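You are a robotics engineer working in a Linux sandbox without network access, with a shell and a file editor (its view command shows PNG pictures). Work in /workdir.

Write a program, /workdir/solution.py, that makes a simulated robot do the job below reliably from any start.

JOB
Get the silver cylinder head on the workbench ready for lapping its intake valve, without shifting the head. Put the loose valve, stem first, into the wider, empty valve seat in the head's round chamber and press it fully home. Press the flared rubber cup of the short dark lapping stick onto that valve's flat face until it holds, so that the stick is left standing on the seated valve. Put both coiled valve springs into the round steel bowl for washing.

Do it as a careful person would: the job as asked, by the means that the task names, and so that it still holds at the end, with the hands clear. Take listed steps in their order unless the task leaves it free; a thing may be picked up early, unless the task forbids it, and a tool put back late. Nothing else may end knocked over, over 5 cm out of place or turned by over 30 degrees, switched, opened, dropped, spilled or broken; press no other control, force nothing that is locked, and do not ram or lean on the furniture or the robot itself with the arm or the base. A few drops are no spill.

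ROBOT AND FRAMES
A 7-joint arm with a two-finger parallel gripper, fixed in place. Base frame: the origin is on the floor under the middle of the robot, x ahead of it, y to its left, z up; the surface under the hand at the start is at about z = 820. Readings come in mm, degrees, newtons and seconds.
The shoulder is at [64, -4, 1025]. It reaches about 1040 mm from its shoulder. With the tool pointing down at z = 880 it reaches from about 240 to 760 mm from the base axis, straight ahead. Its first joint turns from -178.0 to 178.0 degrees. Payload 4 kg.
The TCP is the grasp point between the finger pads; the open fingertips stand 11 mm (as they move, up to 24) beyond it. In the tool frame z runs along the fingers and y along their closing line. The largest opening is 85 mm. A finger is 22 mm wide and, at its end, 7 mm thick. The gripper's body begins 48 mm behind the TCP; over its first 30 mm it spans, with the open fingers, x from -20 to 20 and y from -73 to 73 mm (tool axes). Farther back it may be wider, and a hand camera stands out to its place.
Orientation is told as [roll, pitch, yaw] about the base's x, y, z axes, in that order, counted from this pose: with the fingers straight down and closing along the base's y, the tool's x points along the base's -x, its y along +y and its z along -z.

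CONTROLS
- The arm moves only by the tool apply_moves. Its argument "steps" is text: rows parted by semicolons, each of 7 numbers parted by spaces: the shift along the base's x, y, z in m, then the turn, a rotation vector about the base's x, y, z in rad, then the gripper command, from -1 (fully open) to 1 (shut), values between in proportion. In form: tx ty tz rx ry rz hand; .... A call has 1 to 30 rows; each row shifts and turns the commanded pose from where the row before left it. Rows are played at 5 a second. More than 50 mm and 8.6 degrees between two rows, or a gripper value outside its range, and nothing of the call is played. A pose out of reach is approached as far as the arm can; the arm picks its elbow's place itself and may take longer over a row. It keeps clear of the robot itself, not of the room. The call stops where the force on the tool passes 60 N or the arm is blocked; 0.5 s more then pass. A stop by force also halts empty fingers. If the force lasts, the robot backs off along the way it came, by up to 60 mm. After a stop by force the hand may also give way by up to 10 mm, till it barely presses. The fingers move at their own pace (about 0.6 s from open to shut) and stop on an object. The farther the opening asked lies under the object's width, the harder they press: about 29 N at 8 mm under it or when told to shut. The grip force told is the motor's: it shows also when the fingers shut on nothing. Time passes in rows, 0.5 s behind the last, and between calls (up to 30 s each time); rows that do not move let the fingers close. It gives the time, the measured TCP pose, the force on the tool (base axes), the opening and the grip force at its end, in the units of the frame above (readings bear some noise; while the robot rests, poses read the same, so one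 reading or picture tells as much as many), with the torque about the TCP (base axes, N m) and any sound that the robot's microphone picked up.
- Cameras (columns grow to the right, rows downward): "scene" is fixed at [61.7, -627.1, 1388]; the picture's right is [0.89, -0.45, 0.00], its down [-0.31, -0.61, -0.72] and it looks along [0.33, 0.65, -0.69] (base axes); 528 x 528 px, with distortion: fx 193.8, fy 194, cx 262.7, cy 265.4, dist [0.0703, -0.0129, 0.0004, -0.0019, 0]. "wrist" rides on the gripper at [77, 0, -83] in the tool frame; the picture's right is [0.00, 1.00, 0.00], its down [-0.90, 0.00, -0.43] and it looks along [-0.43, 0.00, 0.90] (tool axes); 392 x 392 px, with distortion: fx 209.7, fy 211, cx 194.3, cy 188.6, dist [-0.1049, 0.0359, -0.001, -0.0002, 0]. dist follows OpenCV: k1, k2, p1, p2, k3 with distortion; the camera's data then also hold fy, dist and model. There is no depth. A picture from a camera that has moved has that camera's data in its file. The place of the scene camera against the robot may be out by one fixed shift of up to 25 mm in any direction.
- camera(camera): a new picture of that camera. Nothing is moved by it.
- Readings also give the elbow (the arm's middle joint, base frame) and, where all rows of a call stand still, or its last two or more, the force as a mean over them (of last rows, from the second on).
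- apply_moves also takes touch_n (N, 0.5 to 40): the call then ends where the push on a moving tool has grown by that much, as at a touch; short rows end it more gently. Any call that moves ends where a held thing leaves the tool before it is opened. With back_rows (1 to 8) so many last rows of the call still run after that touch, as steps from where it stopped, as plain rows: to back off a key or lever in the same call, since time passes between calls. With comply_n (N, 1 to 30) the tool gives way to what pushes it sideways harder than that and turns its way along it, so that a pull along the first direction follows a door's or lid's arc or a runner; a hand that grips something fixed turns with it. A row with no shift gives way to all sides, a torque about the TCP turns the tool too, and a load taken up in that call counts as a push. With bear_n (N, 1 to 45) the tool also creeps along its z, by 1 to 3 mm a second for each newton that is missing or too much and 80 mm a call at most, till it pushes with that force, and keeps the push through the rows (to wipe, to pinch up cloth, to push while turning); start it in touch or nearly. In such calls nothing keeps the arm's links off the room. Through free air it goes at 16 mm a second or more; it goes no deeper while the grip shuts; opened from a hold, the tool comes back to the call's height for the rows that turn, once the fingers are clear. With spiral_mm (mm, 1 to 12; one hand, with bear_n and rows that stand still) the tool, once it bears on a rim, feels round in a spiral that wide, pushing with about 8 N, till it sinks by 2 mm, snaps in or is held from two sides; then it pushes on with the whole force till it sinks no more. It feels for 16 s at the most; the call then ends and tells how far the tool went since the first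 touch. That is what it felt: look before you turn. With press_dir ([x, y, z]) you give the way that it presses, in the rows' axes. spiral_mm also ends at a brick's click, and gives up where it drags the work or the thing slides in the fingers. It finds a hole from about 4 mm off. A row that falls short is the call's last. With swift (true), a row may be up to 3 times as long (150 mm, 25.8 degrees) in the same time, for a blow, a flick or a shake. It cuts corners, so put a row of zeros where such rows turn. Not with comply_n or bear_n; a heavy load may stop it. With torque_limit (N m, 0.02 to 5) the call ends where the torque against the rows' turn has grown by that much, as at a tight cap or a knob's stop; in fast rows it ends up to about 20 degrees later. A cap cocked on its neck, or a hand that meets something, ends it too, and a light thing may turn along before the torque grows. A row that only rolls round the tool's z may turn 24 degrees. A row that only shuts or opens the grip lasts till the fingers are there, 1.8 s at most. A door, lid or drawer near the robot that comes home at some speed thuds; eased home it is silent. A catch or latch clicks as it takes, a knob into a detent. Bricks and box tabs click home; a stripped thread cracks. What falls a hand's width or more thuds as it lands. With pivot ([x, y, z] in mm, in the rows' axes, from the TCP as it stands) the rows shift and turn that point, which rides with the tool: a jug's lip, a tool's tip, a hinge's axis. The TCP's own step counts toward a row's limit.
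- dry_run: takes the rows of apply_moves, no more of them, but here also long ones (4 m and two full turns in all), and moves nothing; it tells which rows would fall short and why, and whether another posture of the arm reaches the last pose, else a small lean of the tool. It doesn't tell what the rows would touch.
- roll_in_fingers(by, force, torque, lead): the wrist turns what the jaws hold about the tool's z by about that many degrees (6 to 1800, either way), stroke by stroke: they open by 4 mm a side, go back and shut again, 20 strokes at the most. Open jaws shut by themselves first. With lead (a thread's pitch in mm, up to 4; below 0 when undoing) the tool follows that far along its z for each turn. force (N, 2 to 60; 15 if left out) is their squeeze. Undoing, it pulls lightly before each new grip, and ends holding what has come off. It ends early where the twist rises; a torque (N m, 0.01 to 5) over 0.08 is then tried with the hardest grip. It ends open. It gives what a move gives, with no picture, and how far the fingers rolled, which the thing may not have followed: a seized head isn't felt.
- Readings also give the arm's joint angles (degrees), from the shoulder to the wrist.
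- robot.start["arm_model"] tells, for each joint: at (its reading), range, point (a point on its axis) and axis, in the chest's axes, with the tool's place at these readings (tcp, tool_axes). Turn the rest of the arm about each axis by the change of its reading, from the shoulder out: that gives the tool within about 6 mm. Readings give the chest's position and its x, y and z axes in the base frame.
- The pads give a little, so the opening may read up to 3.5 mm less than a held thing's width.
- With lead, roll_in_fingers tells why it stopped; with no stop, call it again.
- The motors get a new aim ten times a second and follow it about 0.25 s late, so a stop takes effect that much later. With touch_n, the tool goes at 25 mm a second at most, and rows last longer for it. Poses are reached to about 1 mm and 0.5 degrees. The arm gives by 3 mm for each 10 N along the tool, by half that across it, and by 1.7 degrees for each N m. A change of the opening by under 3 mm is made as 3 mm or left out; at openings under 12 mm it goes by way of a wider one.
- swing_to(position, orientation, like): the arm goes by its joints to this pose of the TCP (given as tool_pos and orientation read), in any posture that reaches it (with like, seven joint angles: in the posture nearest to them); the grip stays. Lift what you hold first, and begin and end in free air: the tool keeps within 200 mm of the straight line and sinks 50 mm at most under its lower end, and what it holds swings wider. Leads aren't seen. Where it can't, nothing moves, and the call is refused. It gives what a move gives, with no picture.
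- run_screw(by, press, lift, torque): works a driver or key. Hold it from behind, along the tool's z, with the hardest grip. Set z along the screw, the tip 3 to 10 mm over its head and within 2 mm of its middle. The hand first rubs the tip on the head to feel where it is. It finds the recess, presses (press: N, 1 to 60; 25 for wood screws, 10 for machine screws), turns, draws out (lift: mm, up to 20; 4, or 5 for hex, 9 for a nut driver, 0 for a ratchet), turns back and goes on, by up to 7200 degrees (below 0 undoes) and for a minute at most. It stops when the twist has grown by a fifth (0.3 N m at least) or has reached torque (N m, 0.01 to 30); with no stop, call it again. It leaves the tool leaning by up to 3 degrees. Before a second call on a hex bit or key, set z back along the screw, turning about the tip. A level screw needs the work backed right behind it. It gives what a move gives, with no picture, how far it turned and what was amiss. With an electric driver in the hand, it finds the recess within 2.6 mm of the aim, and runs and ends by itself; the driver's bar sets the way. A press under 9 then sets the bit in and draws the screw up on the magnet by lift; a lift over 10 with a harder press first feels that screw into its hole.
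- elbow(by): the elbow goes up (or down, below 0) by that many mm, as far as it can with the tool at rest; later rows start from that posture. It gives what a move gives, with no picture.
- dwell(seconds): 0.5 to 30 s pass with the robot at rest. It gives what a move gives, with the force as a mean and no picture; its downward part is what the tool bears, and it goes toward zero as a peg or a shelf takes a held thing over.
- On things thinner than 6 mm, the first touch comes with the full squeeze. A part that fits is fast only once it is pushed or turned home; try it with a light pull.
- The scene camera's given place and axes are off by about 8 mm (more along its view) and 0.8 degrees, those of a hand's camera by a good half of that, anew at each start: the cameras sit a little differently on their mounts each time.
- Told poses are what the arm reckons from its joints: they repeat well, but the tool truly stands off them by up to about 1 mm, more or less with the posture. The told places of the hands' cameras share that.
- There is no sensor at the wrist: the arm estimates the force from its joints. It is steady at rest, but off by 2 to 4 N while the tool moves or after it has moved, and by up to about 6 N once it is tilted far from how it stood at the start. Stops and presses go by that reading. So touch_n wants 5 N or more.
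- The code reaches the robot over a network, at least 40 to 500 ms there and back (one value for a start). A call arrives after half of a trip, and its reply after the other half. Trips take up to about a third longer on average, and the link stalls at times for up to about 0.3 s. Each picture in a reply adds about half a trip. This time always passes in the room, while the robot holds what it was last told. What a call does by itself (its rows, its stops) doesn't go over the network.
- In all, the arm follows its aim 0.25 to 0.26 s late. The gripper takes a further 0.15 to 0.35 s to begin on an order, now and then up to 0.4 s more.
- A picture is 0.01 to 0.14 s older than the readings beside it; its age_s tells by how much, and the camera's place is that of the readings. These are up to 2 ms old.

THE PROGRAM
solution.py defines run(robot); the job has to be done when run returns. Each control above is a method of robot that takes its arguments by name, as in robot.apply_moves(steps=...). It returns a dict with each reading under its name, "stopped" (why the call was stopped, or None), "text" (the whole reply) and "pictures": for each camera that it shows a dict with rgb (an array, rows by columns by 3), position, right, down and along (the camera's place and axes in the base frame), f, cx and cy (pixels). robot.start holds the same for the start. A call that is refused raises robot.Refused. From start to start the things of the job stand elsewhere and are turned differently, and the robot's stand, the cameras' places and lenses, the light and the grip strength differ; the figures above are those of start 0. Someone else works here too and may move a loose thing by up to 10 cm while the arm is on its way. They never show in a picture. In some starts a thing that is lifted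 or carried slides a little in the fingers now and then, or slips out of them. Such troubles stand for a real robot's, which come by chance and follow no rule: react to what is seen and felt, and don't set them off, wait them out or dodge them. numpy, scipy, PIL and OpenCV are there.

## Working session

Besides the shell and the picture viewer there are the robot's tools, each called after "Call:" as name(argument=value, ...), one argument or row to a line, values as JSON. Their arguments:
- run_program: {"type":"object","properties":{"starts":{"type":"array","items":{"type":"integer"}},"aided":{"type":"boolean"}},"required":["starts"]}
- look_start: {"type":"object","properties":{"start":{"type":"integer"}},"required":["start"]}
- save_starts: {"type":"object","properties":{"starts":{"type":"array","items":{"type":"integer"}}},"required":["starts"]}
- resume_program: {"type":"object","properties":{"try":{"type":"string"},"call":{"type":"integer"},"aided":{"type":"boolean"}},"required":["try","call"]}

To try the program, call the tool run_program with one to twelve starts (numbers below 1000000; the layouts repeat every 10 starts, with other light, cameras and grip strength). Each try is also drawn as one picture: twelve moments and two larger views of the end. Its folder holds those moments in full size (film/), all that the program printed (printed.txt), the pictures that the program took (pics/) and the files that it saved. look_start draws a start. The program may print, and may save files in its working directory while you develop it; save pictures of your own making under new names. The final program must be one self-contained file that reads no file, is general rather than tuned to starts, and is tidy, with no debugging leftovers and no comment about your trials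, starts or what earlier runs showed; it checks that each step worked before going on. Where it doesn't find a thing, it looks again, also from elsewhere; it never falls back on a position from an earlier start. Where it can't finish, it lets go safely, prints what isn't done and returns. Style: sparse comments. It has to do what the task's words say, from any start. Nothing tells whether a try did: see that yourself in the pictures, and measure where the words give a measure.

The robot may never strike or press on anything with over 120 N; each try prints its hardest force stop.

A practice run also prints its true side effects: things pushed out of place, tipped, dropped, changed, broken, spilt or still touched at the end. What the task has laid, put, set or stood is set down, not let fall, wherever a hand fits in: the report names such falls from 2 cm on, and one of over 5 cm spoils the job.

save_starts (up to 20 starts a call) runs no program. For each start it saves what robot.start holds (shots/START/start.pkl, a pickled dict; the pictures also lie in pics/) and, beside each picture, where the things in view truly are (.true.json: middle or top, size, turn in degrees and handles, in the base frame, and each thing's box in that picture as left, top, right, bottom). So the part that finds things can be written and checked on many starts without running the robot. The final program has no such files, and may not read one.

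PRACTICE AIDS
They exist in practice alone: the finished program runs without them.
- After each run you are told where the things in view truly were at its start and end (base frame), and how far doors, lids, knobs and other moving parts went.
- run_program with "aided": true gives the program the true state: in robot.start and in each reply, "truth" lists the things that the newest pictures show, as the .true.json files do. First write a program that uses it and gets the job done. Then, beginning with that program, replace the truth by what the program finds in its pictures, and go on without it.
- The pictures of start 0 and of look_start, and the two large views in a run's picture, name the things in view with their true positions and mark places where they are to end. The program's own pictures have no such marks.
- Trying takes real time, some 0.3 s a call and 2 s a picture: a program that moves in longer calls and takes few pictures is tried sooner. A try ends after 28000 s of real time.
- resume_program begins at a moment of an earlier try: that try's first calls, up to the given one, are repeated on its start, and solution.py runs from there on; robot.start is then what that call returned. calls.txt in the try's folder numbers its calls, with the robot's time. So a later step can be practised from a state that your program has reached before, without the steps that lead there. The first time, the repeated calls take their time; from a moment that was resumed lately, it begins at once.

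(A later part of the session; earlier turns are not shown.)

```bash
cd /workdir; cat dev/p4_job.py
```

```text
# ---------------------------------------------------------------- the job

SWEEPS = [(460, -18, (40, 13, -14, -41)), (560, -42, (-45, -20, 5, 30, 55)), (380, -12, (75, 45, 15, -15, -45, -70))]
HEAD_STANDS = [(210, 0, -25), (140, 0, -40), (160, -80, -20), (160, 80, -20), (170, 0, 0), (160, 40, -45), (160, -40, -45)]
PART_STANDS = [(225, 35, -42), (225, -50, -10), (225, -35, -42), (225, 50, -10), (225, 0, -25), (225, 20, -55),
               (225, -20, -55), (225, 90, -10), (225, -90, -10)]
SEAT_STANDS = [(175, 0, -22), (175, 40, -25), (175, -40, -25), (200, 0, -35)]
SIDE_STANDS = [(185, 35, -55), (185, -35, -55), (185, 0, -55), (225, 60, -50), (225, -60, -50)]
TOP_STANDS = [(225, 0, -18), (225, 40, -25), (225, -40, -25), (225, 90, -18), (225, -90, -18), (225, 0, -5)]


class Job:
    def __init__(self, robot):
        self.robot = robot
        self.bench = Bench(robot.start["pictures"]["scene"]["position"])
        self.arm = Arm(robot, self.bench)
        self.overview, self.last_seen, self.fitted = [], {}, []

    # finding things

    def sweep(self, radius, lean, bearings):
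        """Pictures from an arc high over the bench."""
        middle = np.r_[SHOULDER[:2], self.bench.z + 290]
        return [self.arm.view() for angle in bearings
                if self.arm.visit(middle + radius * heading(angle), tool_axes(angle + 180, lean), 60)]

    def unwind(self):
        """Rises and takes up the posture that leaves every joint room."""
        arm, top = self.arm, self.bench.z + 290
        rise = np.arange(arm.p[2] + 25, top - 30, 25)
        arm.play(arm.rows([within_reach(np.r_[arm.p[:2], z], arm.R) for z in rise], 30))
        p = SHOULDER + 460 * heading(np.clip(bearing(arm.p - SHOULDER), -40, 40)) + (top - SHOULDER[2]) * Z
        arm.swing(p, tool_axes(easy_yaw(p), -18))

    def find_head(self):
        bench = self.bench
        self.unwind()
        for sweep, rise in itertools.product(SWEEPS, (0, 35, -35)):
            if rise == 0:
                views = self.sweep(*sweep)
                self.overview += views
            fits = [head_in(view, BENCH_Z + HEAD_HEIGHT + rise, range(0, 360, 4)) for view in views]
            pose, share = max(fits, key=lambda fit: fit[1], default=(None, 0))
            if share > 0.45:
                bench.head = pose
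                close = self.arm.look(pose[:3], HEAD_STANDS, 5)
                if self.calibrate(close):
                    self.overview += close[:1] + self.arm.look(bench.head[:3], SIDE_STANDS, 2)
                    self.find_tray(self.overview)
                    bench.bowl = next(iter(self.rough_bowls(self.overview)), None)
                    return True
                bench.head = None
        return False

    def calibrate(self, views):
        """Fits the head's pose and the camera's mount together, beginning from where each view has the head."""
        bench, camera = self.bench, self.arm.camera
        camera.fix, marks = np.zeros(6), []
        for view in views:
            pose, share = head_in(view, bench.head[2], bench.head[3] + np.array([-3, 0, 3]), bench.head)
            if share > 0.45:
                marks.append((view, flat_outline(HEAD, pose, view)[0]))
        if len(marks) < 3:
            return False

        def outline(x, view):
            camera.fix = x[4:10]
            uv, normal, sign = flat_outline(HEAD, x[:4], view)
            return uv + normal * (sign * x[10])[:, None], normal, sign

        def misfit(x):
            return np.concatenate([(outline(x, view)[0] - uv).ravel() for view, uv in marks] + [(x / sigma)[4:]])

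        sigma = np.array([20, 20, 15, 10, 5, 5, 10, 0.6, 0.6, 0.6, 1])
        x = optimize.least_squares(misfit, np.r_[bench.head, np.zeros(7)], loss="soft_l1", x_scale=sigma).x
        x, share = fit_edges(outline, x, sigma, views, (4, 3, 2))
        x, _ = fit_edges(outline, x, sigma, views + self.overview, (3, 2, 2, 2))
        camera.fix = x[4:10] * (share > 0.7)
        if share > 0.7:
            bench.head, bench.z = x[:4], x[2] - HEAD_HEIGHT
        return share > 0.7

    def refit_head(self, views):
        """The head's pose as it appears from where the hand now is."""
        pose, share = fit_flat(HEAD, self.bench.head, (2, 2, 0.5, 0.5), views)
        return pose if share > 0.4 else self.bench.head

    def find_tray(self, views, near=None):
        found = [(score, view, pose) for view in views
                 for score, pose in find_flat(TRAY, self.bench.z + TRAY_HEIGHT, view, range(0, 180, 4), 2.0, 1, near)]
        score, view, pose = max(found, key=lambda f: f[0], default=(0, None, None))
        if score > 0.52:
            self.bench.tray = fit_flat(TRAY, pose, (10, 10, 0.01, 5), [view])[0]

    def rough_bowls(self, views, least=0.42, near=None):
        z, poses = self.bench.z + BOWL_HEIGHT, []
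        found = [f for view in views for f in find_flat(BOWL_RIM, z, view.steel(), [0], 2.0, 2, near)]
        for score, pose in sorted(found, key=lambda f: -f[0]):
            if score > least and all(apart(pose, other) > 60 for other in poses):
                poses.append(pose)
        return poses

    def bowl_places(self):
        if self.bench.bowl is not None:
            yield self.bench.bowl
        for sweep in SWEEPS:
            yield from self.rough_bowls(self.sweep(*sweep))[:3]

    def bowl_in(self, view, near):
        """The bowl's pose from a picture that looks into it, or None."""
        bench = self.bench
        for _, pose in find_flat(BOWL_FLOOR, bench.z + 4, view, [0], 2.0, 2, near):
            pose, share = fit_flat(BOWL_FLOOR, pose, (5, 5, 0.01, 0.01), [view])
            pose[2] = bench.z + BOWL_HEIGHT
            rim = contrast(view.steel(), *flat_outline(BOWL_RIM, pose, view), 3 * view.scale(pose[:3]))
            if share > 0.4 and (rim is None or rim[0] > 0.15):
                return pose
        return None

    def look_into_bowl(self):
        """Finds the bowl anew and returns the springs in it."""
        bench = self.bench
        for guess in self.bowl_places():
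            for _ in range(2):
                views = self.clear_views(self.arm.look(np.r_[guess[:2], bench.z + 30], TOP_STANDS, 2))
                pose = next((p for p in (self.bowl_in(v, guess) for v in views[::-1]) if p is not None), None)
                if pose is not None and apart(pose, guess) < 30:
                    springs = [p for p in self.candidates("spring", views, pose) if p.score > 0 and apart(p.middle, pose) < 62]
                    bench.bowl = pose
                    bench.note("spring", springs, pose, 160)
                    return springs
                guess = next(iter(self.rough_bowls(views)), None) if pose is None else pose
                if guess is None:
                    break
                bench.bowl = guess
        raise Stuck("the bowl is not to be found")

    def clear_views(self, views):
        """Copies of the views, in blue light, with the head and the held part left out."""
        views = [view.blue() for view in views]
        for view in views:
            for low, high in HEAD_BOXES:
                view.hide(to_base(self.bench.head, corners(*zip(low, high))))
            if self.arm.held:
                view.hide(view.p + self.arm.held.points() @ view.R.T)
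        return views

    def candidates(self, kind, views, near=None):
        """Possible parts of a kind in the views, the likeliest first."""
        bench, rough = self.bench, []
        for rest, view in itertools.product((r for r in RESTS if r.kind == kind), views):
            for pose in rough_poses(rest, view, bench.z + 1, near):
                part = Part(rest, pose[[0, 1, 3]], bench.floor_at(pose))
                if 200 < apart(pose, SHOULDER) < 950 and part.rate([view]) > -0.3 and part.fit([view]) > -0.15:
                    part.score += part.rate(views)
                    rough.append(part)
        parts = distinct(rough, lambda a, b: a.rest is b.rest and apart(a.at(0), b.at(0)) < 6)[:10]
        for part in parts:
            part.fit(views)
        return distinct(parts, lambda a, b: line_distance(a.middle, b.at(0), b.at(b.body.length)) < 16)

    def inspect(self, kind, place, again=True):
        """Looks closely at a place; returns the parts of a kind there that are still to be fetched."""
        bench, place = self.bench, np.r_[place[:2], self.bench.z + 20]
        views = self.clear_views(self.arm.look(place, PART_STANDS, 2))
        if bench.tray is None or apart(place, bench.tray) < 200:
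            self.find_tray(views, place)
        parts = [part for part in self.candidates(kind, views, place) if part.score > 0][:2 if kind == "spring" else 1]
        bench.note(kind, parts, place, 120 if kind == "spring" else np.inf)
        parts = [part for part in parts if self.wanted(part)]
        if again and parts and apart(parts[0].middle, place) > 70:
            return self.inspect(kind, parts[0].middle, False)
        return parts

    def wanted(self, part):
        return part.kind != "spring" or not self.bench.in_bowl(part.middle)

    def follow_up(self, kind, views):
        """Inspects the likeliest places that wide views show."""
        parts = [part for part in self.candidates(kind, self.clear_views(views)) if part.score > -0.15 and self.wanted(part)]
        return (self.inspect(kind, part.middle) for part in parts[:2])

    def on_head(self, kind, changes):
        bench = self.bench
        views = [copy.copy(view) for view in changes if view.shows(view.project(bench.head[None, :3]))]
        for view, part in itertools.product(views, self.fitted):
            view.hide(part)
        parts = perched(kind, views, bench.head) if len(views) > 1 else []
        bench.note(kind, parts, bench.head, 100)
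        return parts

    def searches(self, kind):
        """What ever wider searches turn up: where it last was, where the overview has changed, and all over."""
        if kind in self.last_seen:
            yield self.inspect(kind, self.last_seen[kind])
            changes = [self.arm.view().since(old, self.bench.head[2]) for old in self.overview if self.arm.visit(old.p, old.R)]
            yield self.on_head(kind, changes)
            for view in changes:
                view.keep_changed()
            yield from self.follow_up(kind, changes)
        yield from self.follow_up(kind, self.overview)
        for sweep in SWEEPS:
            yield from self.follow_up(kind, self.sweep(*sweep))

    def find(self, kind):
        parts = next(filter(None, self.searches(kind)), None)
        if parts is None:
            raise Stuck(f"the {kind} is not to be found")
        return parts

    def bare_places(self, near):
        """Places within easy reach where the overview shows nothing but wood, the barest and nearest first."""
        angles = bearing(self.bench.head[:3] - SHOULDER) + np.arange(-32, 33, 4)
        places = np.vstack([SHOULDER + r * heading(angles) for r in range(400, 641, 40)])
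        places[:, 2] = self.bench.z
        disc = np.vstack([r * heading(np.arange(0, 360, 15)) for r in (12, 28, 44, 60)])
        pixels = [(view, view.project(places[:, None] + disc)) for view in self.overview]
        seen = np.array([view.shows(uv) for view, uv in pixels])
        tint = np.array([view.tint(uv) for view, uv in pixels])
        wood = seen & (np.linalg.norm(tint - np.median(tint[seen], 0), axis=-1) < 0.1)
        bareness = wood.sum((0, 2)) / (seen.sum((0, 2)) + 5)
        return places[np.argsort(np.linalg.norm(places - near, axis=1) / 3000 - bareness)[:8]]

    # taking and leaving things

    def grasps(self, part):
        """The ways to grip a part that leave room for the hand, the best first: (poses, width, opening)."""
        bench, width, yaw = self.bench, WIDTHS[part.kind], part.x[2]
        if part.rest.grip is None or min(bench.clearance(part.points() + rise * Z, part) for rise in (30, 50, 70)) < -2:
            return []
        point = part.at(part.rest.grip)
        if point[2] < part.floor + 1:
            return []
        if part.standing:
            turns = [(easy_yaw(point) + spin, lean, width, abs(lean + 12) / 5)
                     for spin in range(-150, 151, 15) for lean in (0, -12, -20, -27, -35)]
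        elif part.kind == "spring":
            turns = [(yaw + flip, lean, part.body.length if flip % 180 else width, flip % 180 / 9 + abs(lean) / 5)
                     for flip in (0, 90, 180, 270) for lean in (0, -12, 12, -25, 25)]
        else:
            turns = [(yaw + 180, lean, width, abs(lean + 27) / 2)
                     for lean in (-17, -22, -27, -33, -40) if workable(90 + part.rest.pitch + lean)]
            turns += [(yaw + flip, lean, width, 40 - flip / 20 + abs(lean) / 3)
                      for flip in (0, 180) for lean in (0, -12, 12, -25, 25, -40, 40)]
        rated, depth = [], max(0.8 * (point[2] - part.floor), point[2] - part.floor - 2.5)
        for yaw, lean, width, cost in turns:
            R = tool_axes(yaw, lean)
            slope = abs(R[2, 0]) + 1e-6
            inset = min(11, depth / 2 / slope)
            cover = min(11.7, (depth - inset * slope) / -R[2, 2])
            p = point - R @ [np.sign(R[2, 0]) * (inset - 11), 0, fingertip(width) - cover]
            rooms = {slack: min(bench.clearance(self.arm.points(p + rise * Z, R, width + slack), part)
                                for rise in (0, 15, 35, 55)) for slack in (20, 13, 8)}
            merits = [(min(room, 12) + slack / 3, slack) for slack, room in rooms.items() if room > 1.5]
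            if merits:
                merit, slack = max(merits)
                cost += abs(wrap(yaw - easy_yaw(point))) / 40 - merit
                rated.append((cost, ([(p + 50 * Z, R), (p, R)], width, width + slack)))
        return cheapest(rated)

    def grasp(self, part):
        """Takes a part up; None if there is no way to grip it, False if the try failed."""
        arm = self.arm
        options = self.grasps(part)
        arm.opening = WIDTHS[part.kind] + 20
        path, poses = arm.plan(option[0] for option in options)
        if path is None:
            return None
        _, width, opening = next(option for option in options if option[0] is poses)
        arm.follow(path)
        self.last_seen[part.kind] = part.middle
        before = copy.copy(part)
        if part.floor < self.bench.head[2]:
            if part.fit([arm.view().blue()], (5, 3, 2, 2)) < -0.25 or apart(part.middle, before.middle) > 6:
                return False
        spin = turn(Z, 0 if part.standing else part.x[2] - before.x[2])
        p = part.at(part.rest.grip) + spin @ (poses[1][0] - before.at(part.rest.grip))
        R = spin @ poses[1][1]
        arm.grip(opening)
        arm.settle(p + 45 * Z, R, 0.8)
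        if not arm.feel(p + 3 * Z, R, 8, 5):
            arm.settle(p, R, 0.6)
        if arm.p[2] < p[2] + 6:
            arm.grip(0)
            if abs(arm.gap - width) < 3:
                self.bench.parts.remove(part)
                arm.held = Held(part, arm.p, arm.R)
                arm.shift(45 * Z, 10)
                return True
            arm.grip(opening)
        arm.shift(50 * Z)
        return False

    def nudge(self, part):
        """Pushes a part that cannot be gripped toward free bench with the shut fingers; one that stands topples."""
        arm, bench, body, rated = self.arm, self.bench, part.body, []
        if part.floor > bench.head[2]:
            raise Stuck(f"the {part.kind} lies on the head where it cannot be gripped")
        spots = [0.35 * body.length] if part.standing else [s for s in (2, body.length - 1) if body.radius(s) > 4]
        home = self.bare_places(part.middle)[0]
        for way in heading(np.arange(0, 360, 30)):
            free = [bench.clearance(part.points() + k * way, part) for k in (0, 15, 30, 60, 90)]
            strays = apart(part.middle + 60 * way, home) > max(apart(part.middle, home) - 10, 200)
            if min(free) < min(free[0], 5) - 3 or strays and free[0] > 30:
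                continue
            for s, spin, lean in itertools.product(spots, range(-120, 121, 30), (0, -25, -45)):
                point = part.at(s)
                R = tool_axes(easy_yaw(point) + spin, lean)
                tips = corners((-11, 11), (-7.5, 7.5), (fingertip(0),)) @ R.T
                p = point - tips.mean(0) - way * (body.radius(s) + np.ptp(tips @ way) / 2 + 5)
                p[2] = max(part.floor + 2.5, point[2] - 8) - tips[:, 2].min()
                over, end = p - 60 * R[:, 2], p + 65 * way
                room = min(bench.clearance(arm.points(q, R, 0)) for q in np.r_[np.linspace(p, over, 4), [over + 40 * Z]])
                if room > 2 and all(bench.clearance(arm.points(q, R, 0), part) > 2 for q in np.linspace(end, p, 3, False)):
                    cost = abs(spin) / 20 - lean / 5 - min(room, 8) - min(free[-1], 60) / 2 - 10 * way @ unit(home - point)
                    rated.append((cost, [(over, R), (p, R), (end, R)]))
        arm.opening = 0.0
        _, start, end = arm.travel(cheapest(rated))
        if not arm.feel(*start, 8, 5):
            arm.feel(*end, 9, 5)
        self.last_seen[part.kind] = part.middle + arm.p - start[0]
        arm.shift(-50 * arm.R[:, 2])

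    def fetch(self, kind):
        """Finds a part and takes it up; one that rests awkwardly is first moved to a better place."""
        for _ in range(8):
            parts = self.find(kind)
            taken = next((result for result in map(self.grasp, parts) if result is not None), None)
            if taken is None:
                self.unwind()
                taken = self.grasp(parts[0])
            if taken is None:
                self.nudge(parts[0])
            elif taken:
                if kind == "spring" or self.arm.held.part.standing or workable(self.arm.held.x[3]):
                    return
                self.put_aside()
        raise Stuck(f"the {kind} could not be gripped")

    def resting(self, yaw, middle, floor):
        """The pose in which the held part rests on a floor as it did before."""
        held = self.arm.held
        R = turn(Z, yaw) @ turn(Y, held.grip_pivot - held.x[3]) @ held.grip_tilt
        top, axis = held.pose()
        p = np.r_[middle[:2], 0] - R @ (top + axis * held.body.length / 2)
        p[2] = floor + held.part.rest.rise - (R @ top)[2]
        return p, R

    def set_down(self, p, R, opening):
        """Lowers the held part till it touches, lets go and rises."""
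        arm = self.arm
        if not arm.feel(p + 8 * Z, R, 7, 5):
            arm.feel(p - 3 * Z, R, 5, 1.2)
        arm.grip(opening)
        arm.shift(70 * Z)

    def put_aside(self):
        """Sets the held part down on bare bench, pointing away from the robot where it can."""
        arm, held, rated = self.arm, self.arm.held, []
        for (rank, place), spin in itertools.product(enumerate(self.bare_places(held.part.middle)), range(-150, 151, 30)):
            p, R = self.resting(easy_yaw(place) + spin, place, self.bench.z)
            askew = 0 if held.part.standing else wrap(bearing(R @ held.pose()[1]) - bearing(place - SHOULDER))
            room = min(self.bench.clearance(arm.points(p, R)), 50)
            if room > 5:
                rated.append(((abs(askew) + 0.5 * abs(spin)) / 4 + 2 * rank - room, [(p + 40 * Z, R), (p, R)]))
        pose = arm.travel(cheapest(rated))[1]
        self.last_seen[held.part.kind] = pose[0]
        self.set_down(*pose, arm.gap + 15)

    def line_up(self, spot):
        """Turns the held part upright and measures it against the head's bare top.

        Returns the tool pose that puts its lower end on a spot of the head.
        """
        arm, held, head = self.arm, self.arm.held, self.bench.head
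        for _ in range(3):
            steep = held.x[3] > 20
            spins = (-120, 120, -150, 150, -170, 170, -100, 100) if steep else (wrap(yaw_of(arm.R) - easy_yaw(arm.p)), 0, 40, -40)
            options = []
            for spin in spins:
                R = held.upright(easy_yaw(head[:3]) + spin)
                ray = R @ (held.end - arm.camera.mount()[0])
                ahead = unit(ray * [1, 1, 0])
                start = to_base(head, BARE_PATCH) + ray * 25 / min(ray[2], -40) - R @ held.end
                end = to_base(head, spot) - R @ held.end - (22 if held.part.kind == "valve" else 0) * Z
                body = hand_points(round(arm.gap))
                if self.bench.clearance(end + body[body[:, 2] < -30] @ R.T) > 6:
                    options.append([(start - 14 * ahead, R), (start, R), (start + 14 * ahead, R), (end, R)])
            poses, views = arm.travel(options), []
            for pose in poses[:3]:
                arm.follow([pose])
                views.append(arm.view())
            before = held.x.copy()
            if not held.measure(views):
                raise Stuck(f"the {held.part.kind} does not sit in the fingers as it should")
            if np.abs(held.x - before)[3:].max() < 4:
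                break
        R = held.upright(yaw_of(arm.R))
        return to_base(self.refit_head(views), spot) - R @ held.end, R

    # the valve

    def seat_is_filled(self):
        """Compares the intake seat with the face of the exhaust valve beside it."""
        bench = self.bench
        views = self.arm.look(bench.head[:3], SEAT_STANDS, 1)
        if not views:
            raise Stuck("the head cannot be looked at")
        bench.head = self.refit_head(views)
        disc = np.vstack([r * heading(np.arange(0, 360, 20)) for r in (2, 4, 6, 8)])
        intake, exhaust = (views[0].read(views[0].gray, views[0].project(to_base(bench.head, c + disc))) for c in (SEAT, EXHAUST))
        return np.percentile(intake, 25) > 0.7 * np.median(exhaust)

    def find_guide(self, p, R, misses):
        """Pecks at the likeliest spots around p till the stem goes into the valve guide."""
        arm = self.arm
        spots = np.array(list(itertools.product(np.arange(-4, 4.1, 0.2), repeat=2))) @ [X, Y]
        spread = (spots @ R[:, 1] / 0.6) ** 2 + (spots @ np.cross(R[:, 1], Z) / 1.0) ** 2
        catches = np.linalg.norm(spots[:, None] - spots, axis=2) < 0.7
        arm.settle(np.r_[p[:2], arm.p[2]], R, 1.0)
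        arm.settle(p + 36 * Z, R)
        if not arm.sink(32):
            return False
        for _ in range(9):
            missed = sum(np.linalg.norm(spots - miss, axis=1) < 0.7 for miss in misses)
            belief = (1 + spread / 4) ** -3 * 0.15 ** missed
            arm.settle(p + spots[np.argmax(catches @ belief)] + 3.5 * Z, R, 0.3)
            misses.append((arm.p - p) * [1, 1, 0])
            if arm.sink(10):
                return True
            arm.shift(2 * Z)
        return False

    def insert_valve(self):
        arm, misses = self.arm, []
        for _ in range(3):
            p, R = self.line_up(GUIDE)
            if self.find_guide(p, R, misses):
                fingers = arm.p + finger_parts(arm.gap)[0] @ arm.R.T
                arm.sink(fingers[:, 2].min() - self.bench.head[2] - 1.5)
                arm.grip(34)
                arm.shift(-40 * arm.R[:, 2])
                return
            arm.follow([(np.r_[arm.p[:2], p[2] + 55], arm.R)], 10)
        raise Stuck("the stem does not find the valve guide")

    def press_valve(self):
        """Presses on the valve's face with the shut fingers; tells whether it lies at the seat's height."""
        arm, head = self.arm, self.bench.head
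        p = to_base(head, SEAT + 2 * Y) + fingertip(0) * Z
        yaws = sorted((head[3], head[3] + 180), key=lambda yaw: abs(wrap(yaw - easy_yaw(p))))
        arm.opening = 0.0
        R = arm.travel([(p + 50 * Z, tool_axes(yaw)), (p, tool_axes(yaw))] for yaw in yaws)[0][1]
        arm.settle(p + 40 * Z, R)
        if not arm.feel(p + 6 * Z, R, 7, 4):
            arm.feel(p - 4 * Z, R, 7, 1.2)
        arm.press(22)
        height = arm.p[2] - p[2]
        arm.shift(60 * Z)
        return abs(height) < 2.5

    def seat_valve(self):
        if not self.seat_is_filled():
            self.fetch("valve")
            self.insert_valve()
        if not (self.seat_is_filled() and self.press_valve()):
            return False
        self.fitted.append(to_base(self.bench.head, SEAT + 13 * heading(np.arange(0, 360, 30))))
        return True

    # the stick

    def stick_stands(self):
        seat = to_base(self.bench.head, SEAT)
        stick = Part(next(r for r in RESTS if r.kind == "stick" and r.pitch == -90), [*seat[:2], 0], seat[2])
        self.bench.note("stick", [stick], seat, 30)
        views = self.arm.look(stick.middle, SIDE_STANDS, 2)
        if stick.fit(views) > -0.2 and apart(stick.middle, seat) < 5:
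            self.fitted.append(stick.points())
            return True
        self.bench.parts.remove(stick)
        return False

    def stand_stick(self):
        arm = self.arm
        self.fetch("stick")
        p, R = self.line_up(SEAT)
        arm.settle(np.r_[p[:2], arm.p[2]], R, 1.0)
        for offset, force in ((0, 12), (4, 12), (-4, 12), (0, 20)):
            spot = p + offset * np.cross(R[:, 1], Z)
            arm.settle(spot + 14 * Z, R)
            arm.feel(spot - 6 * Z, R, 8, 2)
            sounds = arm.text
            arm.press(force)
            if "snap" in sounds + arm.text:
                break
        else:
            raise Stuck("the cup does not take hold")
        arm.grip(40)
        arm.shift(60 * Z)
        self.last_seen["stick"] = p
        return self.stick_stands()

    # the springs

    def lower_into_bowl(self):
        arm, bench, opening = self.arm, self.bench, self.arm.gap + 11
        for _ in range(4):
            rated, before = [], bench.bowl
            for angle, spin in itertools.product(range(0, 360, 30), range(-90, 91, 30)):
                place = before[:3] + 21 * heading(angle)
                p, R = self.resting(easy_yaw(place) + spin, place, bench.z + 4)
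                room = min(bench.clearance(arm.points(p, R, opening)), bench.clearance(arm.points(p, R)))
                rated.append((abs(spin) / 30 - min(room, 16), [(p + 78 * Z, R), (p, R)]))
            p, R = arm.travel(cheapest(rated))[1]
            seen = self.rough_bowls(self.clear_views([arm.view()]), 0.15, before)[:1]
            if not any(apart(pose, before) < 8 for pose in seen):
                self.look_into_bowl()
                if apart(bench.bowl, before) > 8:
                    continue
                arm.travel([[(p + 78 * Z, R)]])
            self.set_down(p, R, opening)
            return
        raise Stuck("the bowl is not where it was seen")

    def wash_springs(self):
        for _ in range(2):
            if len(self.look_into_bowl()) >= 2:
                return True
            self.fetch("spring")
            self.lower_into_bowl()
        return len(self.look_into_bowl()) >= 2

    # the whole

    def attempt(self, step, tries):
        """Repeats a step till it has worked, with empty fingers after each try."""
        for _ in range(tries):
            for action in (step, self.recover):
                try:
                    if action():
                        return True
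                except (Stuck, Dropped, self.robot.Refused) as trouble:
                    print(f"{action.__name__}: {trouble}")
                    if isinstance(trouble, Dropped):
                        self.last_seen[trouble.kind] = self.arm.p
        return False

    def recover(self):
        if self.arm.held:
            self.put_aside()


def workable(pivot):
    """Whether a part held at this angle to the fingers can be set upright into the head."""
    return 38 < pivot < 73


def distinct(parts, same):
    """The parts by falling score, without those that repeat a better one."""
    kept = []
    for part in sorted(parts, key=lambda p: -p.score):
        if not any(same(part, other) for other in kept):
            kept.append(part)
    return kept


def run(robot):
    job = Job(robot)
    head = job.attempt(job.find_head, 2)
    valve = head and job.attempt(job.seat_valve, 4)
    stick = valve and job.attempt(job.stand_stick, 4)
    springs = head and job.attempt(job.wash_springs, 5)
    undone = [what for what, done in (("seating the valve", valve), ("standing the stick on the valve", stick),
                                      ("putting both springs into the bowl", springs)) if not done]
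    print("Not done: " + ", ".join(undone) if undone else "All done.")
```

```bash
cd /workdir; cat dev/p2_vision.py; cat dev/trace.py dev/ondrop.py dev/force.py dev/edit.py dev/show.py
```

```text
# ---------------------------------------------------------------- vision

class View:
    """A picture of the hand camera at the tool pose p, R."""

    def __init__(self, pic, p, R, gap, camera):
        self.p, self.R, self.camera = p, R, camera
        self.f = np.array([pic["f"], pic.get("fy", pic["f"])])
        self.c = np.array([pic["cx"], pic["cy"]])
        self.dist = np.array(pic.get("dist", np.zeros(5)), float)
        self.rgb = cv2.GaussianBlur(np.asarray(pic["rgb"], np.float32), (0, 0), 0.6)
        self.gray = self.rgb.mean(2)
        self.tone, self.open = np.log(self.gray + 10), np.ones_like(self.gray)
        for part in finger_parts(gap) + [corners((-20, 20), (-38, 38), (-95, -57))]:
            self.hide(p + part @ R.T)

    def shaded(self, gray):
        view = copy.copy(self)
        view.gray, view.tone = gray, np.log(gray + 10)
        return view

    def blue(self):
        """A copy in which rust and oil do not shine."""
        return self.shaded(self.rgb[..., 2])

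    def steel(self):
        """A copy in which bare steel is light and wood is dark."""
        rgb = cv2.GaussianBlur(self.rgb, (0, 0), 0.7) + 10
        return self.shaded(100 * (rgb[..., 2] / rgb[..., 0]) ** 2 * (rgb.mean(2) / 100) ** 0.3)

    def since(self, earlier, z):
        """A copy whose gray, from 0 to 1, tells what has changed since an earlier picture from the same pose."""
        plane = self.middle(z) + corners((-120, 120), (-120, 120), (0,))
        warp = cv2.getPerspectiveTransform(*(view.project(plane).astype(np.float32) for view in (earlier, self)))
        before = cv2.warpPerspective(earlier.tone, warp, self.tone.shape[::-1], borderMode=cv2.BORDER_REPLICATE)
        change = np.abs(self.tone - before - np.median(self.tone - before)) - 0.6 * np.hypot(*np.gradient(before))
        return self.shaded(np.clip(change / 0.3, 0, 1))

    def keep_changed(self):
        self.open = self.open * ndimage.maximum_filter(ndimage.uniform_filter(self.gray, 3) > 0.45, 11)

    def hide(self, points):
        hull = cv2.convexHull(np.round(self.project(points)).astype(np.int32))
        self.open = cv2.polylines(cv2.fillConvexPoly(self.open.copy(), hull, 0), [hull], True, 0, 3)

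    def pose(self):
        place, axes = self.camera.mount()
        return self.p + self.R @ place, self.R @ axes

    def project(self, P):
        eye, axes = self.pose()
        q = (P - eye) @ axes
        n = q[..., :2] / np.maximum(q[..., 2:], 5.0)
        k1, k2, p1, p2, k3 = self.dist
        x, y = np.clip(n[..., 0], -1.3, 1.3), np.clip(n[..., 1], -1.3, 1.3)
        r = np.minimum(x * x + y * y, 2.2)
        skew = np.stack([2 * p1 * x * y + p2 * (r + 2 * x * x), p1 * (r + 2 * y * y) + 2 * p2 * x * y], -1)
        return (n * (1 + r * (k1 + r * (k2 + r * k3)))[..., None] + skew) * self.f + self.c

    def middle(self, z):
        """Where the middle of the picture's open part lies at height z."""
        eye, axes = self.pose()
        ray = axes @ [0, -0.1, 1]
        return eye + ray * (z - eye[2]) / min(ray[2], -0.2)

    def scale(self, P):
        return self.f[0] / np.linalg.norm(P - self.pose()[0])

    def read(self, image, uv, outside="nearest"):
        return ndimage.map_coordinates(image, [uv[..., 1], uv[..., 0]], order=1, mode=outside)

    def shows(self, uv):
        return self.read(self.open, uv, "constant") > 0.99

    def tint(self, uv):
        """The colour at these pixels, without its brightness."""
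        colour = np.log(np.stack([self.read(self.rgb[..., k], uv) for k in range(3)], -1) + 10)
        return colour - colour.mean(-1, keepdims=True)

    def edges(self, uv, normal, sign, reach):
        """For each outline point: how far along its normal the nearest edge lies, and how clear it is."""
        t = np.arange(-reach - 1, reach + 1.01, 0.5)
        g = self.read(self.gray, uv[:, None] + t[:, None] * normal[:, None])
        slope, t, rows = g[:, 2:] - g[:, :-2], t[1:-1], np.arange(len(uv))
        slope = np.where(sign[:, None] == 0, np.abs(slope), slope * sign[:, None])
        i = 1 + np.argmax((slope * np.exp(-0.5 * (t / reach) ** 2))[:, 1:-1], 1)
        for _ in range(2):
            i = np.clip(i + np.argmax([slope[rows, i + k] for k in (-1, 0, 1)], 0) - 1, 1, len(t) - 2)
        a, b, c = (slope[rows, i + k] for k in (-1, 0, 1))
        offset = t[i] + 0.25 * np.clip((a - c) / np.minimum(a - 2 * b + c, -1e-6), -2, 2)
        return offset, np.clip(6 * b / (g[rows, i + 1] + 25) - 0.2, 0, 1) * (b >= np.maximum(a, c))


class Camera:
    """The hand camera's mount: as given at the start, plus a fitted shift and turn."""

    def __init__(self, pic, p, R):
        axes = np.array([pic["right"], pic["down"], pic["along"]], float).T
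        self.place, self.axes = R.T @ (pic["position"] - p), Rot.from_matrix(R.T @ axes).as_matrix()
        self.fix = np.zeros(6)

    def mount(self):
        return self.place + self.axes @ self.fix[:3], self.axes @ cv2.Rodrigues(np.radians(self.fix[3:]))[0]


def fit_edges(outline, x, sigma, views, reaches):
    """Adjusts x till outline(x, view) lies on the pictures' edges; also gives the share of it that does."""
    x = np.array(x, float)
    start, sigma = x.copy(), np.array(sigma, float)
    for reach in reaches:
        H, g = np.diag(sigma ** -2.0), (start - x) / sigma ** 2
        found = visible = 0.0
        for view in views:
            uv, normal, sign = outline(x, view)
            offset, clear = view.edges(uv, normal, np.nan_to_num(sign), reach)
            seen = view.shows(uv) & view.shows(uv + offset[:, None] * normal) & ~np.isnan(sign)
            if seen.any():
                J = np.stack([((outline(x + d, view)[0] - uv) * normal).sum(1) / 0.02 for d in 0.02 * np.eye(len(x))], 1)
                w = seen * clear / (1 + (offset / (0.3 * reach)) ** 2) ** 2
                H += J.T @ (J * w[:, None])
                g += J.T @ (w * offset)
                found += (seen * clear * np.exp(-offset ** 2)).sum()
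                visible += seen.sum()
        x += np.linalg.solve(H, g)
    return x, found / max(visible, 40)


def contrast(view, uv, normal, sign, scale):
    """How well light and dark match an outline, how plain it is around and how sharp; None if it is hidden."""
    uv, normal, sign = (a[np.abs(sign) == 1] for a in (uv, normal, sign))
    weight = 1 / (np.linalg.norm(uv[:, None] - uv, axis=2) < 1.5).sum(1)
    step = normal * max(1.3, 1.2 * scale)
    seen = view.shows(uv + step) & view.shows(uv - step)
    if weight @ seen <= 0.6 * weight.sum():
        return None
    uv, normal, sign, weight, step = (a[seen] for a in (uv, normal, sign, weight, step))
    good = np.tanh(sign * (view.read(view.tone, uv + step) - view.read(view.tone, uv - step)) / 0.25)
    parts = [np.average(good[sign == k], weights=weight[sign == k]) for k in np.unique(sign)]
    around = view.read(view.tone, uv + 3 * step)
    offset, clear = view.edges(uv, normal, sign, 2)
    plain = np.average(np.exp(-((around - np.median(around)) / 0.4) ** 2), weights=weight)
    return 0.5 * (np.mean(parts) + min(parts)), plain, np.average(clear * np.exp(-offset ** 2), weights=weight)


def flat_outline(shape, pose, view):
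    """Pixels, normals and edge signs of a level shape at pose = (x, y, z, yaw)."""
    axes = turn(Z, pose[3])[:, :2]
    P = pose[:3] + shape[:, :2] @ axes.T
    uv = view.project(P)
    along = unit(view.project(P + (shape[:, [3, 2]] * [-0.5, 0.5]) @ axes.T) - uv)
    return uv, along[:, ::-1] * [-1, 1], shape[:, 4]


def fit_flat(shape, pose, sigma, views, reaches=(4, 3, 2, 2)):
    return fit_edges(lambda x, view: flat_outline(shape, x, view), pose, sigma, views, reaches)


def find_flat(shape, z, view, yaws, cell, count, near=None):
    """The best few (score, pose) of a level shape at height z, by matching the directions of its edges."""
    mid, size = (view.middle(z), 480) if near is None else (near, 240)
    steps = (np.arange(size) - size // 2) * cell
    grid = np.stack(np.broadcast_arrays(mid[0] + steps[None], mid[1] + steps[:, None], z), -1)
    uv = view.project(grid)
    gy, gx = np.gradient(cv2.GaussianBlur(view.read(view.tone, uv), (0, 0), 0.9))
    spectrum = fft.fft2(((gx + 1j * gy) / (np.hypot(gx, gy) + 0.04) * view.shows(uv)).astype(np.complex64))
    best, angle = np.zeros((size, size), np.float32), np.zeros((size, size))
    for yaw in yaws:
        spin = np.exp(1j * np.radians(yaw))
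        p = np.round((shape[:, 0] + 1j * shape[:, 1]) * spin / cell)
        kernel = np.zeros((size, size), np.complex64)
        np.add.at(kernel, (p.imag.astype(int), p.real.astype(int)), (shape[:, 2] + 1j * shape[:, 3]) * spin * shape[:, 4])
        score = fft.ifft2(spectrum * np.conj(fft.fft2(kernel))).real / len(shape)
        angle[score > best] = yaw
        best = np.maximum(best, score)
    i, j = np.nonzero((best == cv2.dilate(best, np.ones((11, 11)))) & (best > 0.1))
    return [(float(best[i[k], j[k]]), np.r_[grid[i[k], j[k]], angle[i[k], j[k]]])
            for k in np.argsort(-best[i, j])[:count]]


def head_in(view, z, yaws, near=None):
    """The head's pose in one picture, and the share of its outline that matches."""
    fits = [fit_flat(HEAD, pose, (10, 10, 15, 5), [view]) for _, pose in find_flat(HEAD, z, view, yaws, 2.0, 2, near)]
    return max(fits, key=lambda fit: fit[1], default=(None, 0))


class Part:
    """A small part at rest on a floor; x holds the place of its middle and the bearing of its axis."""

    def __init__(self, rest, x, floor):
        self.rest, self.x, self.floor = rest, np.array(x, float), floor
        self.kind, self.body, self.standing = rest.kind, rest.body, rest.pitch == -90
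        self.score = 0.0

    def pose(self, x=None):
        x = self.x if x is None else x
        axis = heading(x[2], self.rest.pitch)
        return np.r_[x[:2] - axis[:2] * self.body.length / 2, self.floor + self.rest.rise], axis

    def at(self, s):
        top, axis = self.pose()
        return top + s * axis

    @property
    def middle(self):
        return self.at(self.body.length / 2)

    def points(self):
        return self.body.points(*self.pose())

    def rate(self, views):
        """Scores it in the views that show it, above 0 if it is beyond doubt; a single view counts for less."""
        marks = [contrast(v, *self.body.outline(*self.pose(), v), v.scale(self.middle)) for v in views]
        marks = [match * (0.2 + 0.3 * plain) + 0.5 * sharp for match, plain, sharp in filter(None, marks)]
        self.score = sum(marks) / (len(marks) + 0.3 * (len(marks) < min(2, len(views))) + 1e-9) - self.rest.doubt
        return self.score

    def fit(self, views, reaches=(3, 2, 2)):
        self.x = fit_edges(lambda x, v: self.body.outline(*self.pose(x), v), self.x, (4, 4, 8), views, reaches)[0]
        return self.rate(views)


def rough_poses(rest, view, floor, near):
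    body = rest.body
    if rest.pitch == -90:
        ends = [(ring(0, 0, body.r[0], body.face or 1, 1.5), rest.rise), (ring(0, 0, body.r[-1], 1, 1.5), 1)]
        return [pose for shape, z in ends for _, pose in find_flat(shape, floor + z, view, [0], 1.5, 12, near)]
    z = floor + rest.rise + np.sin(np.radians(rest.pitch)) * body.length / 2
    return [pose for _, pose in find_flat(body.footprint(), z, view, range(0, 360, 5), 1.5, 8, near)]


def perched(kind, views, head):
    """The part of a kind that has turned up on the head, in whatever pose, from views of what has changed."""
    body = HELD_BODIES[kind]
    costs = [(0.42 - view.gray) * view.open / view.scale(head[:3]) ** 2 / len(views) for view in views]

    def misfit(x):
        axis = heading(x[3], x[4])
        return sum((cost * body.silhouette(x[:3] - axis * body.length / 2, axis, view)).sum() for cost, view in zip(costs, views))

    def change(P):
        return sum(view.read(view.gray, view.project(P)) for view in views)

    spots, fits = to_base(head, corners(range(-66, 88, 3), range(-60, 62, 3), range(-6, 37, 3))), []
    spots, simplex = spots[np.argsort(-change(spots))[:2000]], np.diag([3, 3, 5, 8, 10], -1)[:, :5]
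    for pitch in (0, -20, -45, -85):
        starts = []
        for yaw in range(0, 360, 10):
            line = np.outer(np.linspace(-0.48, 0.48, 9) * body.length, heading(yaw, pitch))
            starts.append(np.r_[spots[change(spots[:, None] + line).sum(1).argmax()], yaw, pitch])
        fits += [optimize.minimize(misfit, x, method="Nelder-Mead", options={"initial_simplex": x + simplex, "maxfev": 200})
                 for x in sorted(starts, key=misfit)[:2] if misfit(x) < 0]
    for x in cheapest((fit.fun, fit.x) for fit in fits if fit.fun < -100 and fit.x[2] > head[2] - 12):
        pitch = x[4] if x[4] > -75 else -90
        rest = min((r for r in RESTS if r.kind == kind and r.grip), key=lambda r: abs(r.pitch - pitch))
        rise = x[2] - heading(0, pitch)[2] * body.length / 2 - head[2]
        return [Part(rest._replace(body=body, pitch=pitch, rise=rise - 1), x[[0, 1, 3]], head[2] + 1)]
    return []


class Held:
    """A part in the fingers; x holds its top end in the tool frame, its pivot about y and its skew."""

    def __init__(self, part, p, R):
        axis = R.T @ part.pose()[1]
        top = R.T @ (part.at(part.rest.grip) - p) * [1, 0, 1] - part.rest.grip * axis
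        self.part, self.body = part, HELD_BODIES[part.kind]
        self.x = np.r_[top, bearing(axis[[2, 0]]), np.degrees(np.arcsin(np.clip(axis[1], -1, 1)))]
        self.grip_pivot, self.grip_tilt = self.x[3], turn(Z, -yaw_of(R)) @ R

    def pose(self, x=None):
        x = self.x if x is None else x
        return x[:3], heading(x[3], x[4])[[1, 2, 0]]

    @property
    def end(self):
        top, axis = self.pose()
        return top + self.body.length * axis

    def points(self):
        return self.body.points(*self.pose())

    def upright(self, yaw):
        """Tool axes that point the part straight down."""
        return turn(Z, yaw) @ turn(X, -self.x[4]) @ turn(Y, -self.x[3]) @ DOWN

    def measure(self, views):
        """Fits the pose to pictures with different backgrounds, of which the brightest is kept."""
        view = views[0].shaded(np.max([v.gray for v in views], 0))

        def outline(x, view):
            top, axis = self.pose(x)
            uv, normal, sign = self.body.outline(view.p + view.R @ top, view.R @ axis, view)
            return uv - x[5] * normal, normal, sign  # glare makes dark things look thinner

        trials = []
        for pivot in (0, -5, 5, -10, 10, -16, 16, -24, 24):
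            start = np.r_[self.x + [0, 0, 0, pivot, 0], 0.3]
            x, share = fit_edges(outline, start, (2, 0.7, 2, 5, 3, 0.3), [view], (6, 4, 3, 2, 2))
            uv, normal, sign = outline(x, view)
            end = view.project(view.p + view.R @ (x[:3] + self.body.length * self.pose(x)[1]))
            near_end = np.linalg.norm(uv - end, axis=1) < 2 * self.body.r[-1] + 3
            match, plain, _ = contrast(view, uv, normal, np.where(near_end, sign, np.nan), 1.5) or (0, 0, 0)
            trials.append((share + 0.5 * match * plain - 0.002 * abs(x[3] - self.x[3]), x[:5]))
        score, x = max(trials, key=lambda t: t[0])
        if score > 0.5:
            self.x = x
        return score > 0.5


# ======== development trace (not part of the final program)
import json as _json, time as _time, pickle as _pickle
np.set_printoptions(precision=2, suppress=True, linewidth=220)
_S = dict(depth=0, truth={}, pics=[], t=0, stack=[], job=None, cpu=_time.process_time())
_NAMES = {'valve': 'intake valve', 'stick': 'lapping stick', 'spring': 'valve spring'}
def _f(v):
    if isinstance(v, Part):
        s = '%s/%s %s %.2f' % (v.kind, 'S' if v.standing else 'L%d' % v.rest.pitch, np.r_[v.middle, wrap(v.x[2])].round(1), v.score)
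        ts = _S['truth'].get(_NAMES[v.kind])
        if ts: s += ' err%s' % min((v.middle - t['centre'] for t in ts), key=np.linalg.norm).round(1)
        return '<' + s + '>'
    if isinstance(v, View): return 'V%d' % getattr(v, 'n', -1)
    if isinstance(v, np.ndarray) and v.shape == (3, 3):
        return 'R(%.0f,%.1f)' % (wrap(yaw_of(v)), -np.degrees(np.arctan2(v[2, 0], -v[2, 2])))
    if isinstance(v, (list, tuple)): return '[' + ', '.join(_f(a) for a in v[:3 if v and isinstance(v[0], Part) else 6]) + ']'
    if isinstance(v, (float, np.floating)): return '%.2f' % v
    return str(v)
import builtins as _b
def _say(*a):
    with open('trace.txt', 'a') as f: f.write('%6.1f ' % _S['t'] + ' ' * _S['depth'] + ' '.join(_f(x) for x in a) + '\n')
def print(*a): _b.print(*a); _say('PRINT', *a)
def _wrapm(cls, name, pre=True, post=None):
    f = getattr(cls, name)
    @functools.wraps(f)
    def g(self, *a, **k):
        if pre: _say(name, *a)
        _S['depth'] += 1; _S['stack'].append(name)
        try: r = f(self, *a, **k)
        finally: _S['depth'] -= 1; _S['stack'].pop()
        if r is not None or post: _say(' =', name, *([] if pre else a), '->', r, *(post(self, *a) if post else ()))
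        return r
    setattr(cls, name, g)
_take = Arm.take
def _take2(self, r):
    _S['t'] = r['t']; _S['reply'] = r
    if _S['job'] and ('heard' in r['text'] or 'reach' in r['text'] or (r['stopped'] and 'as much as was asked' not in r['stopped'])):
        _say('!!', r['tool_pos'], r['ft_force'], r['finger_gap'], [l[:110] for l in r['text'].split('\n') if not l.startswith(('t:', 'tool_pos', 'orient', 'ft_', 'finger', 'gripper_f', 'joint', 'elbow', 'chest', 'truth'))])
    _take(self, r)
Arm.take = _take2
def _view(self):
    r = self.robot.camera(camera='wrist'); pic = r['pictures']['wrist']; cur = {}
    for t in r.get('truth') or []: cur.setdefault(t['name'], []).append(t)
    _S['truth'].update(cur)
    v = View(pic, self.p, self.R, self.gap, self.camera); v.n = len(_S['pics']) + 1
    _S['pics'].append(dict(n=v.n, tag='/'.join(_S['stack']), p=self.p.tolist(), R=self.R.tolist(), gap=self.gap, t=_S['t'], q=_S['reply']['joint angles'], truth=r.get('truth'), fix=self.camera.fix.tolist(),
        held=None if not self.held else [self.held.part.kind] + self.held.x.tolist(), head=None if self.bench.head is None else self.bench.head.tolist(),
        place=self.camera.place.tolist(), axes=self.camera.axes.tolist(), res=(np.array(pic['position']) - self.p - self.R @ self.camera.place).tolist()))
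    _json.dump(_S['pics'], open('log.json', 'w'))
    if v.n > _S.get('limit', 130): raise _Enough
    return v
Arm.view = _view
def _held_err(self, *a):
    job = _S['job']; ts = _S['truth'].get(_NAMES[self.part.kind]); top, axis = self.pose(); v = a[0][-1]
    mid = v.p + v.R @ (top + axis * self.body.length / 2)
    return [self.x] + ([] if not ts else ['err', mid - ts[0]['centre'], 'tilt', ts[0]['tilt'], np.degrees(np.arccos(-(v.R @ axis)[2]))])
for _n in ('find_head', 'seat_valve', 'stand_stick', 'wash_springs', 'fetch', 'nudge', 'inspect', 'on_head', 'grasp', 'put_aside', 'line_up', 'find_guide', 'press_valve', 'lower_into_bowl', 'unwind', 'look_into_bowl'):
    _wrapm(Job, _n)
for _n in ('candidates', 'rough_bowls', 'bowl_in', 'seat_is_filled', 'stick_stands', 'refit_head', 'sweep'):
    _wrapm(Job, _n, False)
_wrapm(Job, 'calibrate', False, lambda s, *a: [s.bench.head, s.arm.camera.fix])
_wrapm(Job, 'find_tray', False, lambda s, *a: [s.bench.tray])
_wrapm(Job, 'set_down', True)
_wrapm(Held, 'measure', False, _held_err)
_wrapm(Part, 'fit', False) if False else None
_wrapm(Arm, 'sink', False, lambda s, *a: [s.p, _S['reply']['ft_force']])
_wrapm(Arm, 'feel', False, lambda s, *a: [s.p, _S['reply']['ft_force']])
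_wrapm(Arm, 'press', False, lambda s, *a: [s.p, _S['reply']['ft_force']])
_wrapm(Arm, 'grip', False, lambda s, *a: [s.gap, s.p, s.R])
_fit = Part.fit
def _fit2(self, views, *a):
    r = _fit(self, views, *a)
    if _S['stack'][-1] in ('grasp', 'stick_stands'): _say('fit', views, self)
    return r
Part.fit = _fit2
_init = Job.__init__
def _init2(self, robot):
    _init(self, robot); _S['job'] = self
Job.__init__ = _init2
_run = run
class _Enough(Exception): pass
def run(robot):
    try: _run(robot)
    except _Enough: print('GAVE UP (picture limit)')
    print('cpu', round(_time.process_time() - _S['cpu']), 'pics', len(_S['pics']))


# ======== development: parts are let fall over the head on purpose, to practise the recovery
_S['limit'] = 150
_line_up = Job.line_up
def _line_up2(self, spot):
    arm = self.arm
    if 'rng' not in _S: _S['rng'] = np.random.default_rng(int(self.robot.start['pictures']['wrist']['rgb'].astype(np.int64).sum())); _S['todo'] = dict(valve=1, stick=1)
    p, R = _line_up(self, spot); kind = arm.held.part.kind
    if _S['todo'][kind]:
        _S['todo'][kind] -= 1
        t = _S['rng'].uniform(0.75 if kind == 'valve' else 0, 1.1)
        arm.follow([(arm.p + t * (np.r_[p[:2], arm.p[2]] - arm.p), arm.R)])
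        arm.grip(arm.gap + 8); _say('LET FALL', kind, arm.p); arm.grip(0)
        raise Dropped(kind)
    return p, R
Job.line_up = _line_up2


# ======== development: drops made on purpose, to practise the recovery
_DROPS = dict(valve=1, stick=1, spring=1)
_S['limit'] = 150
_play = Arm.play
def _play2(self, rows, **options):
    if 'rng' not in _S: _S['rng'] = np.random.default_rng(int(self.robot.start['pictures']['wrist']['rgb'].astype(np.int64).sum()) + 1); _S['todo'] = dict(_DROPS)
    kind = self.held and self.held.part.kind
    if kind and _S['todo'].get(kind) and not options and np.linalg.norm(np.array(rows)[:, :3], axis=1).sum() > 0.1:
        _S['todo'][kind] -= 1
        n = int(_S['rng'].uniform(0.05, 1) * len(rows))
        hand = [1.0] * n + [0.0] * 3 + [1.0] * 5
        rows = (list(rows[:n]) + [STILL] * 8)
        for i in range(0, len(rows), 30):
            r = self.robot.apply_moves(steps=';'.join(' '.join('%.6f' % v for v in (*a, h)) for a, h in list(zip(rows, hand))[i:i + 30]))
        _say('FORCED DROP', kind, r['tool_pos'])
        self.take(self.robot.dwell(seconds=1))
        return
    _play(self, rows, **options)
Arm.play = _play2
class F:
    def __init__(s,p): s.p='/workdir/dev/'+p; s.s=open(s.p).read()
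    def rep(s,a,b):
        assert s.s.count(a)==1,(s.s.count(a),a)
        s.s=s.s.replace(a,b); open(s.p,'w').write(s.s); return s
    def between(s,a,b,new):
        assert s.s.count(a)==1,(s.s.count(a),a)
        i=s.s.index(a); j=s.s.index(b,i+len(a)); s.s=s.s[:i]+new+s.s[j:]; open(s.p,'w').write(s.s); return s
G,V,M,J,T=[F(p) for p in('p1_geometry.py','p2_vision.py','p3_motion.py','p4_job.py','trace.py')]
import json,sys,glob,cv2,numpy as np
# show.py cols size run:n,n,n-m run:tagword ...
cols,size=int(sys.argv[1]),int(sys.argv[2]); ims=[]
for a in sys.argv[3:]:
    run,sel=a.split(':')
    for d in sorted(glob.glob('/workdir/runs/'+run)):
        L=json.load(open(d+'/log.json')); fs=sorted(glob.glob(d+'/pics/*wrist.png'),key=lambda f:int(f.split('/')[-1].split('_')[0])); fs=fs[len(fs)-len(L):]; ns=[]
        for s in sel.split(','):
            if s[0].isdigit(): r=s.split('-'); ns+=range(int(r[0]),int(r[-1])+1)
            else: ns+=[e['n'] for e in L if e['tag'].endswith(s)]
        for n in ns:
            if n>len(L): continue
            i=cv2.resize(cv2.imread(fs[n-1]),(size,size),interpolation=cv2.INTER_CUBIC); cv2.putText(i,'%s V%d %s'%(d.split('start')[-1],n,L[n-1]['tag'].split('/')[-1]),(3,14),0,0.45,(0,255,255),1); ims.append(i)
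while len(ims)%cols: ims.append(np.zeros_like(ims[0]))
cv2.imwrite('/workdir/tmp/a.png',np.vstack([np.hstack(ims[i:i+cols]) for i in range(0,len(ims),cols)]))
```

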